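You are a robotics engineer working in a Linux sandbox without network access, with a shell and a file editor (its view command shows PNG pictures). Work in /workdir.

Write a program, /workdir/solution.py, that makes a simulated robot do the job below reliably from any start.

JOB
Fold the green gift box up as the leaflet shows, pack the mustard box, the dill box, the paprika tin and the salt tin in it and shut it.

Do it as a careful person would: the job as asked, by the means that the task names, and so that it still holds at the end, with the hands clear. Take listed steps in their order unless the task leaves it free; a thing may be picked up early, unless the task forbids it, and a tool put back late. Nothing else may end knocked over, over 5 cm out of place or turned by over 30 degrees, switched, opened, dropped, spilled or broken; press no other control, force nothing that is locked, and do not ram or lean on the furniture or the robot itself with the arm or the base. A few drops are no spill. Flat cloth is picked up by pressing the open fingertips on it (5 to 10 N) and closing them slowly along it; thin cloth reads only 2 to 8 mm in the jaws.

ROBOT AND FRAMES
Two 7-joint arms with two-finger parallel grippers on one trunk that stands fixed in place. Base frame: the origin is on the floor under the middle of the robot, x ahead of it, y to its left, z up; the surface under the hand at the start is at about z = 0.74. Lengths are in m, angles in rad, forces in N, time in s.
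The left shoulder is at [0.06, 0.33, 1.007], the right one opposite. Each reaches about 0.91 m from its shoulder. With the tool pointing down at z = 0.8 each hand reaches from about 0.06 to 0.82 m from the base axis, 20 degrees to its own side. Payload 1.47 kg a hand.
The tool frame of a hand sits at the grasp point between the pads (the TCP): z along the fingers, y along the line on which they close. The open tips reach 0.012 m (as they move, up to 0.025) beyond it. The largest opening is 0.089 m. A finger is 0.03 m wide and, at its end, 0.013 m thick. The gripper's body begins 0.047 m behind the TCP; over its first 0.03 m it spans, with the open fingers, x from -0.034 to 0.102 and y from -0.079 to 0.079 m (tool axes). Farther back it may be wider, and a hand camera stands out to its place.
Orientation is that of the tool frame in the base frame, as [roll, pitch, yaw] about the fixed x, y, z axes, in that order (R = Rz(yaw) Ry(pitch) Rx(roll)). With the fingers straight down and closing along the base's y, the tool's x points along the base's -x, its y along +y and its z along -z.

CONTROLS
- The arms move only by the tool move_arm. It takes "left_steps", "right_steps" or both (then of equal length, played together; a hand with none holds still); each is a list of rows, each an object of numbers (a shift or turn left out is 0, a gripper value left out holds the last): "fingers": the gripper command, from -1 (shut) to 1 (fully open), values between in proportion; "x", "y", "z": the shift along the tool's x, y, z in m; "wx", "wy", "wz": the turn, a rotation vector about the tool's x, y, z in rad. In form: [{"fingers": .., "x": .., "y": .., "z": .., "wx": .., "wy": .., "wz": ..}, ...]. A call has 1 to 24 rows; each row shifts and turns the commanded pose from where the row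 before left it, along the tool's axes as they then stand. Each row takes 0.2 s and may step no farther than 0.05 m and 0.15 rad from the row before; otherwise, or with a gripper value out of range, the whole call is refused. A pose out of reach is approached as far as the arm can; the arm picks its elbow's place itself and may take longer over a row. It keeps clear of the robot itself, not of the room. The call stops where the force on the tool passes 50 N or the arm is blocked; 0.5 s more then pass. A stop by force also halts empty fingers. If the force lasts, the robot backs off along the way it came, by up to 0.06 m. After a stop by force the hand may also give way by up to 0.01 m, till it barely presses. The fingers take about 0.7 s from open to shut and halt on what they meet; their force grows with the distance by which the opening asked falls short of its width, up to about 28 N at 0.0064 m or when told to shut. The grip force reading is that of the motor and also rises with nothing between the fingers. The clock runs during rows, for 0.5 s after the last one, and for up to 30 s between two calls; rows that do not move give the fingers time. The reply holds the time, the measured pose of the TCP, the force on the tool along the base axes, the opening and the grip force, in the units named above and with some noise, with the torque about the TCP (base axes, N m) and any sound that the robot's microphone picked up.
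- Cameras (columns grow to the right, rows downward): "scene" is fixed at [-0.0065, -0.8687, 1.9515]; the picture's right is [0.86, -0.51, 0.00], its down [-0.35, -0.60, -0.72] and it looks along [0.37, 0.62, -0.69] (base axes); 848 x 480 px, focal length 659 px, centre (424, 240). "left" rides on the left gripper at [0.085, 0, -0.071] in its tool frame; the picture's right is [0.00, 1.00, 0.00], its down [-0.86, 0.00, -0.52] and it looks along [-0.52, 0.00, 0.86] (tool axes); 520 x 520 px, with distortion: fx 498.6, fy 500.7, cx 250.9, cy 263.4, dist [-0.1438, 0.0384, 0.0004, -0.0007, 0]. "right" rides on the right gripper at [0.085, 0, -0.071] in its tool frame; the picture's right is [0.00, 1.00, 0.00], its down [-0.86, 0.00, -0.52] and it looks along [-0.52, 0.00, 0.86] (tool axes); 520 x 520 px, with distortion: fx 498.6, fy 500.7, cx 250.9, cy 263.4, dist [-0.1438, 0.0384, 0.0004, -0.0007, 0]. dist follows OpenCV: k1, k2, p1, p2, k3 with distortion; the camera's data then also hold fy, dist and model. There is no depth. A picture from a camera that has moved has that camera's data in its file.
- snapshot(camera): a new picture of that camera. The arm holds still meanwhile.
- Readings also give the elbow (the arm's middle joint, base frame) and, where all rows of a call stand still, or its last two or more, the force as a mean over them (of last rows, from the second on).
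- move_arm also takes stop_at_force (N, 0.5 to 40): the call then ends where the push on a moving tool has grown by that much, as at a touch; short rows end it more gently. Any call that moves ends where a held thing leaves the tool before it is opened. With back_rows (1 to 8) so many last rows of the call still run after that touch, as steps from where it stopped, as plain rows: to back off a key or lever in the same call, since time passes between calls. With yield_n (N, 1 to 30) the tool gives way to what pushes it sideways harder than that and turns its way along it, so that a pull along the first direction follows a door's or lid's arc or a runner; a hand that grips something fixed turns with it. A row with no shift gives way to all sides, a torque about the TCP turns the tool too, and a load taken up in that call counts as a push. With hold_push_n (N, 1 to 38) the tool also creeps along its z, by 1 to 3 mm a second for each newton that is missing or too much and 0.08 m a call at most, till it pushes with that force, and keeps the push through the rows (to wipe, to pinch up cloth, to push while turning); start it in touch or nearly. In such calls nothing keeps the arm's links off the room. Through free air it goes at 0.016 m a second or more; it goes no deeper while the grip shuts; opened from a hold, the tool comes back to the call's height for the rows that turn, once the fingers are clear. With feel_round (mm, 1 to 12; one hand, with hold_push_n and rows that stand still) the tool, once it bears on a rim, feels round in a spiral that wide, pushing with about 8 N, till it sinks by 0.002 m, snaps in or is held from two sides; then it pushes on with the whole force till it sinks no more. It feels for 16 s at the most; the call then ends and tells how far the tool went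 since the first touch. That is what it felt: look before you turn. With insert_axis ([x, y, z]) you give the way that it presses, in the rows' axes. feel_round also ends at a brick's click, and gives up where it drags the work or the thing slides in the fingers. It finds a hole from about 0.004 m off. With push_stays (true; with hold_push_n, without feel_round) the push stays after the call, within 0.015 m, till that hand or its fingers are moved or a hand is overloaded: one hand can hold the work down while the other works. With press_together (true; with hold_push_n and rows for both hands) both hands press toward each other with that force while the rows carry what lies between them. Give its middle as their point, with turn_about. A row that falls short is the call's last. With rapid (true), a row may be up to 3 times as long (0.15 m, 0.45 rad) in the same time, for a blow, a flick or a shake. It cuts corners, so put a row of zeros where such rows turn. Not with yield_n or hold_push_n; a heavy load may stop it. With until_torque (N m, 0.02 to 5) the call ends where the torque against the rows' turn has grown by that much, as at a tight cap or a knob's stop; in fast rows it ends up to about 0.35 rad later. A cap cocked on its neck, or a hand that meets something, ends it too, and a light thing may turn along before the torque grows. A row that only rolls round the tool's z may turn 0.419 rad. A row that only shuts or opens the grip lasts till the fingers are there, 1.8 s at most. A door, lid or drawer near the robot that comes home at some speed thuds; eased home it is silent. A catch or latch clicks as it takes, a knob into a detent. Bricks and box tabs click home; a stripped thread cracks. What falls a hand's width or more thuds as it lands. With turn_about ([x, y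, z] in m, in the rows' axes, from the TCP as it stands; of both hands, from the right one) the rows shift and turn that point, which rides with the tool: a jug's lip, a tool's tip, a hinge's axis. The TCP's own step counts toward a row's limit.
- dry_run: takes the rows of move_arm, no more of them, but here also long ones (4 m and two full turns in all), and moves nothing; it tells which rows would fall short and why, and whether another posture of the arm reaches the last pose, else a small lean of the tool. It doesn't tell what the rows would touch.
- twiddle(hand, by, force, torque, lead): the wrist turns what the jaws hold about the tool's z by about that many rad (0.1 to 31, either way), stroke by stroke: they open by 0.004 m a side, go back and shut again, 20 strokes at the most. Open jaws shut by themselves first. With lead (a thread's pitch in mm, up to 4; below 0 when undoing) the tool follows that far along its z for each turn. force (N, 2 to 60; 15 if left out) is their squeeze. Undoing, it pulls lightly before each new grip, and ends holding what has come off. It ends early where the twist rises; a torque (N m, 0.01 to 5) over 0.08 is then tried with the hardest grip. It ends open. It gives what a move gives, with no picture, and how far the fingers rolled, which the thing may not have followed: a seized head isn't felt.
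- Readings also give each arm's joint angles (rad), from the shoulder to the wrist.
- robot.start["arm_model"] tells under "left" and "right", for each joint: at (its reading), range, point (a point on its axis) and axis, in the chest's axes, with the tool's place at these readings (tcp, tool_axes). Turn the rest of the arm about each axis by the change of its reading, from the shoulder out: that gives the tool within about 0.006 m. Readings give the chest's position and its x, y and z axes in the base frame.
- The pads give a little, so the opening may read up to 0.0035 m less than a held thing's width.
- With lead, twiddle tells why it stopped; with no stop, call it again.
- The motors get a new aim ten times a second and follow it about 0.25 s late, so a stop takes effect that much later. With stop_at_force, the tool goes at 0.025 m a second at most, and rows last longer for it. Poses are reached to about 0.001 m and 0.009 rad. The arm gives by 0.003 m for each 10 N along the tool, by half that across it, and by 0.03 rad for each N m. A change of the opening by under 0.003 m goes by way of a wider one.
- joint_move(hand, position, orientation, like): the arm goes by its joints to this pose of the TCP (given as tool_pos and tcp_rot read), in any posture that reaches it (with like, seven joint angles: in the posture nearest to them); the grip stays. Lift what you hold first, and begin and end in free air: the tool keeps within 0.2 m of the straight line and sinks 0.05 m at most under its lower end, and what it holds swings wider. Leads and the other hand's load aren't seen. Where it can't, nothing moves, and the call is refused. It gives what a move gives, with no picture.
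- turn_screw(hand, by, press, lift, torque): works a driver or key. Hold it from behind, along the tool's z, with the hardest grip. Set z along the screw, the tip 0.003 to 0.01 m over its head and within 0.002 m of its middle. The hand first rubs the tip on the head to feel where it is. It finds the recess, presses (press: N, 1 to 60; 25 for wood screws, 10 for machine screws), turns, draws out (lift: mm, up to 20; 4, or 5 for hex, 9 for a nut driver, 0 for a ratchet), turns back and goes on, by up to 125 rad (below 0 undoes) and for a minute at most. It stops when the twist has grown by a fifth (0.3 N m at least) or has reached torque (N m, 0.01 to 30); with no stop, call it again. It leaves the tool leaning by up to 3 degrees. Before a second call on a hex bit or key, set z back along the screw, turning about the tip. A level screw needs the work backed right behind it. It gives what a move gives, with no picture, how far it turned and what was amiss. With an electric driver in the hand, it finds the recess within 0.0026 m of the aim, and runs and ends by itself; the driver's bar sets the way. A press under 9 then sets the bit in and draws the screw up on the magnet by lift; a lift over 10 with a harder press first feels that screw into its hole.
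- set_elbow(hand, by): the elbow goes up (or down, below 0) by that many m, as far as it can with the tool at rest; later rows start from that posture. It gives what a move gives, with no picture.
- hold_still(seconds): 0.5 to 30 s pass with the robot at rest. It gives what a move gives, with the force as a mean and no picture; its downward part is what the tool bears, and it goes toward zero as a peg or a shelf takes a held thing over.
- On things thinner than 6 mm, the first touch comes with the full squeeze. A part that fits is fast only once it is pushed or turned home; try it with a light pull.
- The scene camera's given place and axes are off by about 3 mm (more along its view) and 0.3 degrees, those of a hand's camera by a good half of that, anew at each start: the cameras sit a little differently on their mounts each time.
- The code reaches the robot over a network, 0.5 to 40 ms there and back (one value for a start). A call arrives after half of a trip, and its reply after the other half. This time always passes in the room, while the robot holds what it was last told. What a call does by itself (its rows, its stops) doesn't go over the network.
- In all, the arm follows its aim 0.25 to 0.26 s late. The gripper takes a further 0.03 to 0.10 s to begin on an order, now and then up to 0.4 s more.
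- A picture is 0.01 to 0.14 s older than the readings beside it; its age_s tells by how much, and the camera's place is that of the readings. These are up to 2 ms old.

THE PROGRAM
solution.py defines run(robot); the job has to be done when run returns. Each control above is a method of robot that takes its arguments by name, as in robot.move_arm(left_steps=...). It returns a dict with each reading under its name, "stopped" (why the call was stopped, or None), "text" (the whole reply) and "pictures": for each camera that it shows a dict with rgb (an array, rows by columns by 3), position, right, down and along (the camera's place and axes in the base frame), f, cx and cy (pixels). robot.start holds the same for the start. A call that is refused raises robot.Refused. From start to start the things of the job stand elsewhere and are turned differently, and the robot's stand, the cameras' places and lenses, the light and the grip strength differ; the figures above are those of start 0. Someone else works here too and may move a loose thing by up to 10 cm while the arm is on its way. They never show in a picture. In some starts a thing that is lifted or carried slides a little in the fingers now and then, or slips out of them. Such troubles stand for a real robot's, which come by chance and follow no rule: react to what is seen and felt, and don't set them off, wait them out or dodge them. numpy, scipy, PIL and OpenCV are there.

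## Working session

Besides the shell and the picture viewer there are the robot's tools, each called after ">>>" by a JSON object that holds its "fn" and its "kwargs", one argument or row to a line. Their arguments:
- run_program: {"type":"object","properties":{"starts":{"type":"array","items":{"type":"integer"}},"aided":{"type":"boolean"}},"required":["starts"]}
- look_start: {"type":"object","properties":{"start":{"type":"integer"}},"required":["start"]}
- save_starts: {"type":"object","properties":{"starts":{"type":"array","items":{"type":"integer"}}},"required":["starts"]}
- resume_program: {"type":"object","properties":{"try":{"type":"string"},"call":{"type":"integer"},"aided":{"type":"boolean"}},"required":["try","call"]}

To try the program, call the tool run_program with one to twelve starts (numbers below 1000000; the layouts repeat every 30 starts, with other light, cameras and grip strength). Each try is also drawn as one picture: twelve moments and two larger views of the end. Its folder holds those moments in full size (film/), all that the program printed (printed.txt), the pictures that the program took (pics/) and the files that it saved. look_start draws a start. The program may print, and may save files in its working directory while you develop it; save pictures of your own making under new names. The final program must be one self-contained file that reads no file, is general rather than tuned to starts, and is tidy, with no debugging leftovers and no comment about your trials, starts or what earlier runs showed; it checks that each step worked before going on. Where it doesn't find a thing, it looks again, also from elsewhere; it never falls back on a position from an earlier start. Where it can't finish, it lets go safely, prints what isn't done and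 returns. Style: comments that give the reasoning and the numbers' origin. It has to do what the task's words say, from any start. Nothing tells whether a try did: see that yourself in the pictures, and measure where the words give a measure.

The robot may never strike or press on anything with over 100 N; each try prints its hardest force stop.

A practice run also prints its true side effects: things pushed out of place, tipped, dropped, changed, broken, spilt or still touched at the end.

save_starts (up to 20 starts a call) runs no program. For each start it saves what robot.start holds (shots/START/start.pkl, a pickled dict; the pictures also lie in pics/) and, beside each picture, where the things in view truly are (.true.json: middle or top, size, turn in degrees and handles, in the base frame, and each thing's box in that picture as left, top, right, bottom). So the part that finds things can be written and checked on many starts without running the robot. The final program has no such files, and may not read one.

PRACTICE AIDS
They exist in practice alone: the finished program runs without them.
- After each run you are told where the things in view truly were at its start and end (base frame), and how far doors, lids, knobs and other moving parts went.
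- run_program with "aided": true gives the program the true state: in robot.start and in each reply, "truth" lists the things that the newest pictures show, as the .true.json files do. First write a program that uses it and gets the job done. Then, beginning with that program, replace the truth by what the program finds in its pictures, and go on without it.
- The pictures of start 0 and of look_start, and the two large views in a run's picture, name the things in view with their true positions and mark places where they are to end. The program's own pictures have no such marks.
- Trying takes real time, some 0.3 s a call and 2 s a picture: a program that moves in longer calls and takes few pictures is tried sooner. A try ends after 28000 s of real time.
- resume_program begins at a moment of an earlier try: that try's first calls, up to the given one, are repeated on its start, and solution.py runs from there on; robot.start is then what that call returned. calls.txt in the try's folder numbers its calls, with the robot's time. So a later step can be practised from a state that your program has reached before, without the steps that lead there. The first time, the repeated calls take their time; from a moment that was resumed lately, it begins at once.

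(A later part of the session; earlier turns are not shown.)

```bash
cd /workdir && ls -la . src dev && wc -l src/*.py
```

```text
.:
total 100
drwxr-xr-x  8 agent agent  4096 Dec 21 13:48 .
drwxr-xr-x 22 root  root   4096 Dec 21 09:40 ..
-rw-r--r--  1 agent agent    41 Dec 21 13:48 .gitignore
drwxr-xr-x  5 agent agent  4096 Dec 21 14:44 dev
drwxr-xr-x  2 agent agent  4096 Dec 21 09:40 pics
drwxr-xr-x 43 agent agent  4096 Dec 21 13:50 runs
drwxr-xr-x 35 agent agent  4096 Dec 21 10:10 shots
-rw-r--r--  1 agent agent 56921 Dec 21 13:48 solution.py
drwxr-xr-x  2 agent agent  4096 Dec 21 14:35 src
drwxr-xr-x  3 agent agent  4096 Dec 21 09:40 start0

dev:
total 21332
drwxr-xr-x 5 agent agent    4096 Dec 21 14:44 .
drwxr-xr-x 8 agent agent    4096 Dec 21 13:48 ..
-rw-r--r-- 1 agent agent   22462 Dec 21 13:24 d_steps_old.py
-rw-r--r-- 1 agent agent     320 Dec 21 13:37 data.py
-rw-r--r-- 1 agent agent    1123 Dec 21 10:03 e2.py
-rw-r--r-- 1 agent agent    1632 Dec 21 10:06 e3.py
-rw-r--r-- 1 agent agent    2894 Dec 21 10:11 e4.py
-rw-r--r-- 1 agent agent    2772 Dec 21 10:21 e5.py
-rw-r--r-- 1 agent agent    2889 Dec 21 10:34 e6.py
-rw-r--r-- 1 agent agent     666 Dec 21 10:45 e7.py
-rw-r--r-- 1 agent agent     380 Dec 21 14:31 edges.json
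-rw-r--r-- 1 agent agent     593 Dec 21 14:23 edges.py
-rw-r--r-- 1 agent agent    2637 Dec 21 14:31 fake.py
-rw-r--r-- 1 agent agent     740 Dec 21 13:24 fk.py
-rw-r--r-- 1 agent agent    1044 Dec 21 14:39 grid.py
-rw-r--r-- 1 agent agent    2164 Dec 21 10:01 hand.py
-rwxr-xr-x 1 agent agent     176 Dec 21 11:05 lg.sh
-rw-r--r-- 1 agent agent    1554 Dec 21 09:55 lib0.py
-rw-r--r-- 1 agent agent    6765 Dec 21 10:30 lib1.py
-rw-r--r-- 1 agent agent 2176971 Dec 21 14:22 m.png
-rwxr-xr-x 1 agent agent     195 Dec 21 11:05 mk.sh
-rw-r--r-- 1 agent agent    1571 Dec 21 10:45 model.txt
-rw-r--r-- 1 agent agent     635 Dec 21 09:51 mont.py
-rw-r--r-- 1 agent agent 1658052 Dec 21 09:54 ortho.png
-rw-r--r-- 1 agent agent    1748 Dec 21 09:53 ortho.py
-rw-r--r-- 1 agent agent 1649564 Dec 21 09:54 ortho_raw.png
-rw-r--r-- 1 agent agent    2771 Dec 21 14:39 plan.py
-rw-r--r-- 1 agent agent    1203 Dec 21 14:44 planA.py
-rw-r--r-- 1 agent agent     987 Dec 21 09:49 sheet.py
-rw-r--r-- 1 agent agent 3255915 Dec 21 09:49 sheet0.png
-rw-r--r-- 1 agent agent 3207848 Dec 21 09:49 sheet12.png
-rw-r--r-- 1 agent agent 3279508 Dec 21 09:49 sheet18.png
-rw-r--r-- 1 agent agent 3195637 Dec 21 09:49 sheet24.png
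-rw-r--r-- 1 agent agent 3228679 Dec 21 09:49 sheet6.png
drwxr-xr-x 2 agent agent    4096 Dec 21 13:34 src_026
drwxr-xr-x 2 agent agent    4096 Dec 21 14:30 src_pre_scene
drwxr-xr-x 2 agent agent    4096 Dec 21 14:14 src_vis1
-rw-r--r-- 1 agent agent     696 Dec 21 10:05 top.py
-rw-r--r-- 1 agent agent    1841 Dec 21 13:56 v0.py
-rw-r--r-- 1 agent agent     645 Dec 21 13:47 vv.py
-rw-r--r-- 1 agent agent     360 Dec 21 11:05 x1.py
-rw-r--r-- 1 agent agent     619 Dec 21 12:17 x2.py
-rw-r--r-- 1 agent agent     469 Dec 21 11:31 x3.py
-rw-r--r-- 1 agent agent    1015 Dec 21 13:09 x4.py
-rw-r--r-- 1 agent agent    2091 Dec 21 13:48 x5.py

src:
total 112
drwxr-xr-x 2 agent agent  4096 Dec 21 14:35 .
drwxr-xr-x 8 agent agent  4096 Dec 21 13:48 ..
-rw-r--r-- 1 agent agent  6645 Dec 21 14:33 a_geometry.py
-rw-r--r-- 1 agent agent 14614 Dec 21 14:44 b_arms.py
-rw-r--r-- 1 agent agent 14470 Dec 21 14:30 c_vision.py
-rw-r--r-- 1 agent agent  8291 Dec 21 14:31 d_scene.py
-rw-r--r-- 1 agent agent 33512 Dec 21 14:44 e_steps.py
-rw-r--r-- 1 agent agent  4431 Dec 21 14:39 f_job.py
-rw-r--r-- 1 agent agent  1710 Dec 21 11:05 y_fixed.py
-rw-r--r-- 1 agent agent  3889 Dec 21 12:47 z_dev.py
  179 src/a_geometry.py
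  299 src/b_arms.py
  297 src/c_vision.py
  171 src/d_scene.py
  671 src/e_steps.py
  103 src/f_job.py
    2 src/y_fixed.py
   73 src/z_dev.py
 1795 total
```

```bash
cd /workdir && cat src/a_geometry.py src/b_arms.py
```

```text
import functools
import itertools
import math
import re
from collections import namedtuple

import cv2
import numpy as np
from scipy.optimize import least_squares
from scipy.spatial.transform import Rotation

# ---------------------------------------------------------------------------
# Geometry. Lengths are in mm and angles in degrees; only the class Arms talks
# to the robot in m and rad.
# ---------------------------------------------------------------------------

U, V, UP = np.eye(3)
OTHER = {"left": "right", "right": "left"}
TABLE = 740.0       # height of the table's top

# A pose of the TCP, and the opening that goes with it (None: as it is).
Pose = namedtuple("Pose", "p R opening", defaults=[None])


class Failed(Exception):
    """A step could not be done."""


def sin(a):
    return math.sin(math.radians(a))


def cos(a):
    return math.cos(math.radians(a))


def wrap(a):
    return (a + 180) % 360 - 180


def vec(*v):
    return np.array(v, float)


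def unit(v):
    return np.asarray(v, float) / np.linalg.norm(v)


def turn(axis, angle):
    return cv2.Rodrigues(unit(axis) * math.radians(angle))[0]


def turn_between(R0, R1):
    """The rotation vector (rad, in the axes of R0) that leads from R0 to R1."""
    return cv2.Rodrigues(R0.T @ R1)[0].ravel()


def between_poses(a, b, share):
    return Pose(a.p + share * (b.p - a.p), a.R @ cv2.Rodrigues(share * turn_between(a.R, b.R))[0])


def axes(z, x):
    """Tool axes with the fingers along z and the camera as near to x as can be."""
    z = unit(z)
    x = unit(np.asarray(x, float) - z * np.dot(x, z))
    return np.column_stack([x, np.cross(z, x), z])


def leaning(towards, angle):
    """The fingers' direction when the wrist leans from upright towards a level direction."""
    return -unit([towards[0], towards[1], 0]) * sin(angle) - UP * cos(angle)


def tip_length(opening):
    """How far the tips stand beyond the TCP. They ride on 55 mm links: 12 mm open, 24.5 mm shut."""
    return math.sqrt(55 ** 2 - (opening / 2 - 9) ** 2) - 29.76


def shifted(pose, by):
    return pose._replace(p=pose.p + by)


def swung(pose, spot, axis, angle):
    """The pose turned about a spot that is given in its own axes."""
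    arm, R = pose.R @ spot, turn(axis, angle)
    return pose._replace(p=pose.p + arm - R @ arm, R=R @ pose.R)


def backed(pose, by):
    """The pose drawn back along its own fingers."""
    return shifted(pose, -by * pose.R[:, 2])


# ---------------------------------------------------------------------------
# The blank, measured in rectified pictures. Box axes: u to the right, v towards
# the lid, w up, from the middle of the floor's underside.
# ---------------------------------------------------------------------------

CARD = 3.0                          # thickness; the creases lie half way up
HALF_U, HALF_V = 98.0, 56.5         # creases round the floor
WALL = 61.0                         # height of front and back wall
EAR_U = 95.0                        # creases of the ears
SIDE, STRIP, INNER = 61.5, 6.8, 59.2    # outer wall, wall top, inner wall
LID, TUCK = 110.0, 54.5
WING_U = 87.5                       # creases of the lid's wings
FLAP_U = HALF_U + SIDE + STRIP + INNER      # end of a flat side flap
TUCK_V = HALF_V + WALL + LID + TUCK         # end of the flat tuck flap

# A panel hangs on its parent by a crease; `out` is the way it points while flat.
Panel = namedtuple("Panel", "parent crease out outline")


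def blank_panels():
    def mirrored(half):
        return half + [(-u, v) for u, v in reversed(half)]

    top_v, lid_v = HALF_V + WALL, HALF_V + WALL + LID
    notch = [(11 * cos(a), 11 * sin(a) - top_v) for a in (0, 30, 60, 80)]
    panels = {
        "floor": Panel(None, None, None, mirrored([(HALF_U, -HALF_V), (HALF_U, HALF_V)])),
        "front": Panel("floor", (0, -HALF_V), (0, -1), mirrored([(EAR_U, -HALF_V), (EAR_U, -top_v)] + notch)),
        "back": Panel("floor", (0, HALF_V), (0, 1), mirrored([(EAR_U, HALF_V), (EAR_U, top_v)])),
        "lid": Panel("back", (0, top_v), (0, 1), mirrored([(WING_U, top_v), (WING_U, lid_v)])),
        "tuck": Panel("lid", (0, lid_v), (0, 1),
                      mirrored([(82.5, lid_v), (82.5, 262), (80, 272), (72.5, 279.5), (62.5, TUCK_V)])),
    }
    ear = [(EAR_U, 59.5), (143.5, 59.5), (147.5, 63.5), (147.5, 100), (123, 114.5), (EAR_U, 114.5)]
    wing = [(WING_U, 119), (103, 124.5), (121, 139.5), (139, 166), (139, 202), (WING_U, 220)]
    for s in (-1, 1):
        for wall, f in (("front", -1), ("back", 1)):
            panels[wall + " ear", s] = Panel(wall, (s * EAR_U, 0), (s, 0), [(s * u, f * v) for u, v in ear])
        panels["wing", s] = Panel("lid", (s * WING_U, 0), (s, 0), [(s * u, v) for u, v in wing])
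        parent, u = "floor", HALF_U
        for name, width, near, far in (("outer", SIDE, 57.5, 57.5), ("strip", STRIP, 53.5, 53.5), ("inner", INNER, 53.5, 50.5)):
            outline = [(s * u, -near), (s * (u + width), -far), (s * (u + width), far), (s * u, near)]
            panels[name, s] = Panel(parent, (s * u, 0), (s, 0), outline)
            parent, u = (name, s), u + width
    return panels


PANELS = blank_panels()


class Box:
    """Where the box lies and how far each crease is folded (0 is flat, inwards counts up)."""

    def __init__(self, x, y, yaw, folds=None):
        self.x, self.y, self.yaw = x, y, yaw
        self.folds = dict(folds or {})
        self.origin = vec(x, y, TABLE)
        self.R = turn(UP, yaw)

    def at(self, x, y, yaw):
        return Box(x, y, yaw, self.folds)

    def folded(self, folds):
        return Box(self.x, self.y, self.yaw, {**self.folds, **folds})

    def to_base(self, points):
        return np.asarray(points, float) @ self.R.T + self.origin

    def from_base(self, points):
        return (np.asarray(points, float) - self.origin) @ self.R

    def frames(self):
        """For each panel (R, t), which take its points on the flat blank to the base frame."""
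        frames = {"floor": (self.R, self.origin)}
        for name, panel in PANELS.items():
            if panel.parent:
                R, t = frames[panel.parent]
                crease = vec(*panel.crease, CARD / 2)
                fold = turn((panel.out[1], -panel.out[0], 0), self.folds.get(name, 0.0))
                frames[name] = (R @ fold, t + R @ (crease - fold @ crease))
        return frames

    def pose(self, point, z, x, opening, spot=(0, 0)):
        """The pose that puts a spot of the fingertips (tool x, y) on a point; all in box axes."""
        R = self.R @ axes(z, x)
        return Pose(self.to_base(point) - R @ vec(*spot, tip_length(opening)), R, opening)


# ---------------------------------------------------------------------------
# The arms: their reach, the room they take, and their moves.
# ---------------------------------------------------------------------------

EASY, DOABLE = 0.9, 1.4     # strains of an arm: one to plan for, and one to put up with


class Chain:
    """The kinematics of one arm, from the model that the robot gives."""

    def __init__(self, model, chest, chest_axes):
        A = np.array(chest_axes, float).T
        self.zero = np.array(model["at"])
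        self.low, self.high = (np.array(model["range"]) + (0.1, -0.1)).T
        self.points = 1000 * (np.array(model["point"]) @ A.T + chest)
        self.axes = np.array([unit(A @ a) for a in model["axis"]])
        self.tcp = 1000 * (A @ model["tcp"] + chest)
        self.R = Rotation.from_matrix(A @ np.array(model["tool_axes"]).T).as_matrix()
        self.shoulder = self.points[0]
        self.twists = np.zeros((7, 4, 4))       # how points move as each joint begins to turn
        self.twists[:, :3, :3] = np.cross(np.eye(3), self.axes[:, None])
        self.twists[:, :3, 3] = np.cross(self.points, self.axes)

    def forward(self, q):
        """The TCP's pose, and for each joint the matrix that takes its link from the model's place to its own."""
        angles = (q - self.zero)[:, None, None]
        links = np.eye(4) + np.sin(angles) * self.twists + (1 - np.cos(angles)) * (self.twists @ self.twists)
        for i in range(1, 7):
            links[i] = links[i - 1] @ links[i]
        R, t = links[6, :3, :3], links[6, :3, 3]
        return Pose(R @ self.tcp + t, R @ self.R), links

    def near(self, pose, q):
        """Joint angles for the pose, found from q, with the elbow up; None if there are none."""
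        q = np.array(q, float)
        for i in range(40):
            now, links = self.forward(q)
            R, t = links[:, :3, :3], links[:, :3, 3]
            miss = np.concatenate([(pose.p - now.p) / 1000, 0.3 * now.R @ turn_between(now.R, pose.R)])
            moves = R @ (self.twists[:, :3, :3] @ ((now.p - t)[:, None] @ R).transpose(0, 2, 1) + self.twists[:, :3, 3:])
            J = np.concatenate([moves / 1000, 0.3 * R @ self.axes[:, :, None]], axis=1)[:, :, 0].T
            inverse = J.T @ np.linalg.inv(J @ J.T + 1e-4 * np.eye(6))
            step = inverse @ miss
            if i < 30:      # the spare freedom goes to untwisting the upper arm, which lifts the elbow
                spare = np.eye(7)[2] - inverse @ J[:, 2]
                step -= (q[2] + step[2]) * spare / max(spare[2], 0.3)
            size = np.abs(step).max()
            q = np.clip(q + step * 0.5 / max(size, 0.5), self.low, self.high)
            if size < 2e-3:
                break
        return q if np.linalg.norm(miss) < 3e-3 else None

    def strain(self, q):
        """Low for an easy posture: elbow up and bent, wrist away from its stops."""
        return (2 * abs(q[2]) + 0.2 * abs(q[4]) + 0.1 * abs(q[6]) + 3 * max(0, abs(q[6]) - 2.7)
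                + 3 * max(0, 0.95 - q[3]) + 2 * max(0, 0.3 - q[5]))

    def solve(self, pose):
        """The easiest posture for the pose, or None."""
        d = pose.p - 250 * pose.R[:, 2] - self.shoulder
        if np.linalg.norm(d) > 740:     # upper arm 293, forearm 351, wrist offset 76
            return None
        swing = math.atan2(d[1], d[0]) * self.axes[0][2]
        found = [self.near(pose, [swing, 0.2, 0, 1.8, 0, 1.2, roll]) for roll in (-1.6, 1.6)]
        return min((q for q in found if q is not None), key=self.strain, default=None)

    def follow(self, poses):
        """Postures along a path, or None if some part of it is out of reach."""
        postures = [self.solve(poses[0])]
        for pose in poses[1:]:
            if postures[-1] is not None:
                postures.append(self.near(pose, postures[-1]))
        return None if postures[-1] is None else postures

    def balls(self, q, opening):
        """Balls that fill out the hand and the forearm."""
        pose, links = self.forward(q)
        elbow, wrist = (links[i, :3] @ (*self.points[i], 1) for i in (3, 5))
        return np.vstack([hand_balls(pose._replace(opening=opening)), np.linspace((*wrist, 55), (*elbow, 55), 5)])


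def hand_balls(pose):
    """Balls (x, y, z, radius) that fill out the wrist, the camera and the fingers; sized from pictures."""
    h, t = pose.opening / 2, tip_length(pose.opening)
    balls = [(0, 0, -160, 48), (0, 0, -220, 52), (-40, 0, -98, 27), (88, 0, -85, 22), (60, 0, -105, 15)]
    for s in (-1, 1):
        balls += [(0, s * (h + 4), t - 12, 14), (0, s * (h + 8), t - 34, 16), (0, s * (h + 19), t - 54, 16),
                  (0, s * 68, -54, 14), (0, s * 64, -78, 18), (0, s * 24, -72, 27), (0, s * 16, -112, 38)]
    balls = np.array(balls, float)
    balls[:, :3] = balls[:, :3] @ pose.R.T + pose.p
    return balls


# A block is something to keep clear of: its middle, its axes and its half sizes.
Block = namedtuple("Block", "middle R half")


def card_blocks(box, names=PANELS):
    blocks, frames = [], box.frames()
    for name in names:
        (R, t), outline = frames[name], np.array(PANELS[name].outline)
        low, high = np.r_[outline.min(0), 0], np.r_[outline.max(0), CARD]
        blocks.append(Block(R @ (low + high) / 2 + t, R, (high - low) / 2))
    return blocks


def gap_to_blocks(balls, blocks):
    middles, Rs, halves = (np.array(part) for part in zip(*blocks))
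    local = np.einsum("bnj,bjk->bnk", balls[None, :, :3] - middles[:, None], Rs)
    outside = np.maximum(np.abs(local) - halves[:, None], 0)
    return (np.linalg.norm(outside, axis=2) - balls[:, 3]).min()


def gap_between(balls, others):
    apart = np.linalg.norm(balls[:, None, :3] - others[None, :, :3], axis=2)
    return (apart - balls[:, 3:] - others[:, 3]).min()


class Arms:
    """Turns paths of poses into the robot's rows and keeps track of where the arms are aimed."""

    def __init__(self, robot):
        self.robot = robot
        self.reading = start = robot.start
        self.chains = {hand: Chain(start["arm_model"][hand], start["chest position"], start["chest axes"])
                       for hand in OTHER}
        self.aim = {hand: self.pose(hand) for hand in OTHER}
        self.unsure = set()     # hands whose aim the robot has moved by itself
        self.holding = {}       # the force with which a hand holds the work down
        self.clicks = 0         # how many have been heard

    def call(self, control, **arguments):
        reply = getattr(self.robot, control)(**arguments)
        self.clicks += str(reply.get("heard")).count("click")
        return reply

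    def pose(self, hand):
        R = Rotation.from_euler("xyz", self.reading[hand + "_tcp_rot"]).as_matrix()
        return Pose(1000 * np.array(self.reading[hand + "_tool_pos"]), R)

    def opening(self, hand):
        return 1000 * self.reading[hand + "_opening"]

    def tip(self, hand):
        pose = self.pose(hand)
        return pose.p + pose.R[:, 2] * tip_length(self.opening(hand))

    def force(self, hand):
        return np.array(self.reading.get(hand + "_mean force", self.reading[hand + "_ft_force"]))

    def joints(self, hand):
        return np.array(self.reading[hand + "_joint angles"])

    def balls(self, hand):
        return self.chains[hand].balls(self.joints(hand), self.opening(hand))

    def steps(self, hand, path, speed):
        """The path cut into poses a row apart: `speed` mm and 0.14 rad at most (the robot allows 0.15)."""
        last, steps = self.aim[hand], []
        for pose in path:
            angle = np.linalg.norm(turn_between(last.R, pose.R))
            n = max(1, math.ceil(np.linalg.norm(pose.p - last.p) / speed), math.ceil(angle / 0.14))
            steps += [between_poses(last, pose, k / n)._replace(opening=pose.opening) for k in range(1, n + 1)]
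            last = pose
        return steps

    def send(self, hand, steps, **options):
        """One call of move_arm. Returns why it stopped, or None."""
        rows, last = [], self.aim[hand]
        self.holding.pop(hand, None)
        for pose in steps:
            values = np.r_[last.R.T @ (pose.p - last.p) / 1000, turn_between(last.R, pose.R)]
            rows.append(dict(zip(("x", "y", "z", "wx", "wy", "wz"), values.tolist())))
            if pose.opening is not None:
                rows[-1]["fingers"] = float(np.clip(pose.opening / 44.5 - 1, -1, 1))
            last = pose
        self.reading = self.call("move_arm", **{hand + "_steps": rows}, **options)
        stopped, fell_short = self.reading["stopped"], "out of reach" in self.reading["text"]
        if fell_short and not stopped and np.linalg.norm(self.pose(hand).p - last.p) > 10:
            stopped = "sent out of its reach"
        # Rows count from the robot's own aim, which can't be read. A hand that bears no load shows
        # it to within its scatter of about 1 mm, so such readings are blended in.
        if stopped or fell_short or hand in self.unsure:
            share = 1.0
        else:
            share = 0.4 if np.linalg.norm(self.force(hand)) < 1.5 else 0.0
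        self.aim[hand] = between_poses(last, self.pose(hand), share)
        self.unsure.discard(hand)
        return stopped

    def move(self, hand, path, speed=45, holding=False):
        """Follows the path. Card that both fingers touched counts as a held thing, and the robot
        halts when it leaves them; unless something is meant to be held, the move then goes on."""
        steps = self.steps(hand, path, speed)
        while steps:
            stopped = self.send(hand, steps[:24])
            if not stopped:
                steps = steps[24:]
            elif "held thing" in stopped and not holding or self.hold_again(OTHER[hand], stopped):
                row = re.search(r"row (\d+)", stopped)
                steps = self.steps(hand, steps[min(int(row.group(1)) if row else 24, 24, len(steps)) - 1:], speed)
            else:
                raise Failed(f"the {hand} hand was {stopped}")

    def hold_down(self, hand, newtons):
        self.push(hand, [self.aim[hand]] * 12, -UP, newtons, stay=True)
        self.holding[hand] = newtons

    def hold_again(self, hand, stopped):
        """A jolt on the hand that holds the work down ends its push; it is then taken up anew."""
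        if hand not in self.holding or f"({hand} hand)" not in stopped:
            return False
        self.aim[hand] = self.pose(hand)
        self.hold_down(hand, 0.8 * self.holding[hand])
        return True

    def push(self, hand, path, direction, newtons, stay=False):
        """Follows a short path while pushing along a direction with a steady force."""
        aim = self.aim[hand]
        steps = self.steps(hand, path, 45)
        options = {"push_stays": True} if stay else {}
        stopped = self.send(hand, steps, hold_push_n=newtons, insert_axis=(aim.R.T @ direction).tolist(), **options)
        if not stopped:
            # While it pushes, the arm is soft: its aim lies 1 mm deeper for each newton.
            now = self.pose(hand)
            self.aim[hand] = Pose(now.p + direction * max(0, -self.force(hand) @ direction), steps[-1].R)
            self.unsure.add(hand)
        return stopped

    def touch(self, hand, pose, newtons=2):
        """Creeps towards the pose; true if something was met on the way."""
        return bool(self.send(hand, self.steps(hand, [pose], 3)[:24], stop_at_force=newtons))

    def grip(self, hand, opening):
        """Sets the fingers and returns the opening at which they came to rest."""
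        self.move(hand, [self.aim[hand]._replace(opening=opening)])
        return self.opening(hand)

    def wait(self, seconds):
        self.reading = self.call("hold_still", seconds=seconds)

    def travel(self, hand, goal, blocks, holding=False):
        """Goes through free air to the pose, clear of the blocks and of the other arm.

        The way is planned in joint angles, so that the wrist unwinds the right way round and
        the elbow stays up; it is then sent as rows."""
        chain, others = self.chains[hand], self.balls(OTHER[hand])
        opening = max(self.opening(hand), goal.opening or 0)
        first, last = self.joints(hand), chain.solve(goal)
        if last is None or gap_between(chain.balls(last, opening), others) < 0:
            raise Failed(f"the {hand} hand cannot get to {goal.p.round()}")

        def between(q0, q1):
            n = math.ceil(max(np.abs(q1 - q0).max() / 0.05, 1))
            return [q0 + (q1 - q0) * k / n for k in range(1, n + 1)]

        def gap(q):
            balls = chain.balls(q, opening)
            return min(gap_to_blocks(balls, blocks), gap_between(balls, others) - 15)

        def drawn_back(q):
            """The posture itself, and ones with the hand drawn back, higher or nearer to the shoulder."""
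            pose = chain.forward(q)[0]
            home = unit((chain.shoulder - pose.p) * [1, 1, 0])
            found = [chain.near(shifted(backed(pose, back), UP * up + home * nearer), q) for back, up, nearer
                     in ((70, 0, 0), (0, 90, 20), (0, 60, 120), (90, 90, 40), (0, 180, 60), (0, 260, 140))]
            return [q] + [v for v in found if v is not None]

        def length(way):
            return sum(np.abs(b - a).max() for a, b in zip(way, way[1:]))

        # The ends may lie closer to the work than the 25 mm wanted on the way.
        ends = [(chain.forward(q)[0].p, gap(q) - 3) for q in (first, last)]

        def clear(q):
            p = chain.forward(q)[0].p
            return gap(q) >= min(25, *(least + 0.1 * np.linalg.norm(p - end) for end, least in ends))

        ways = sorted(([first, a, b, last] for a in drawn_back(first) for b in drawn_back(last)), key=length)
        for way in ways:
            postures = [q for a, b in zip(way, way[1:]) if a is not b for q in between(a, b)]
            if all(map(clear, postures)):
                break
        else:
            raise Failed(f"no free way for the {hand} hand to {goal.p.round()}")
        path = [chain.forward(q)[0]._replace(opening=goal.opening) for q in postures[:-1]]
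        self.move(hand, thinned(self.aim[hand], path + [goal]), holding=holding)


def thinned(start, path):
    """Leaves out poses of a dense path as long as each row stays within the robot's limits."""
    kept = [start]
    for pose, following in zip(path, path[1:]):
        if (np.linalg.norm(following.p - kept[-1].p) > 45
                or np.linalg.norm(turn_between(kept[-1].R, following.R)) > 0.14):
            kept.append(pose)
    return kept[1:] + path[-1:]
```

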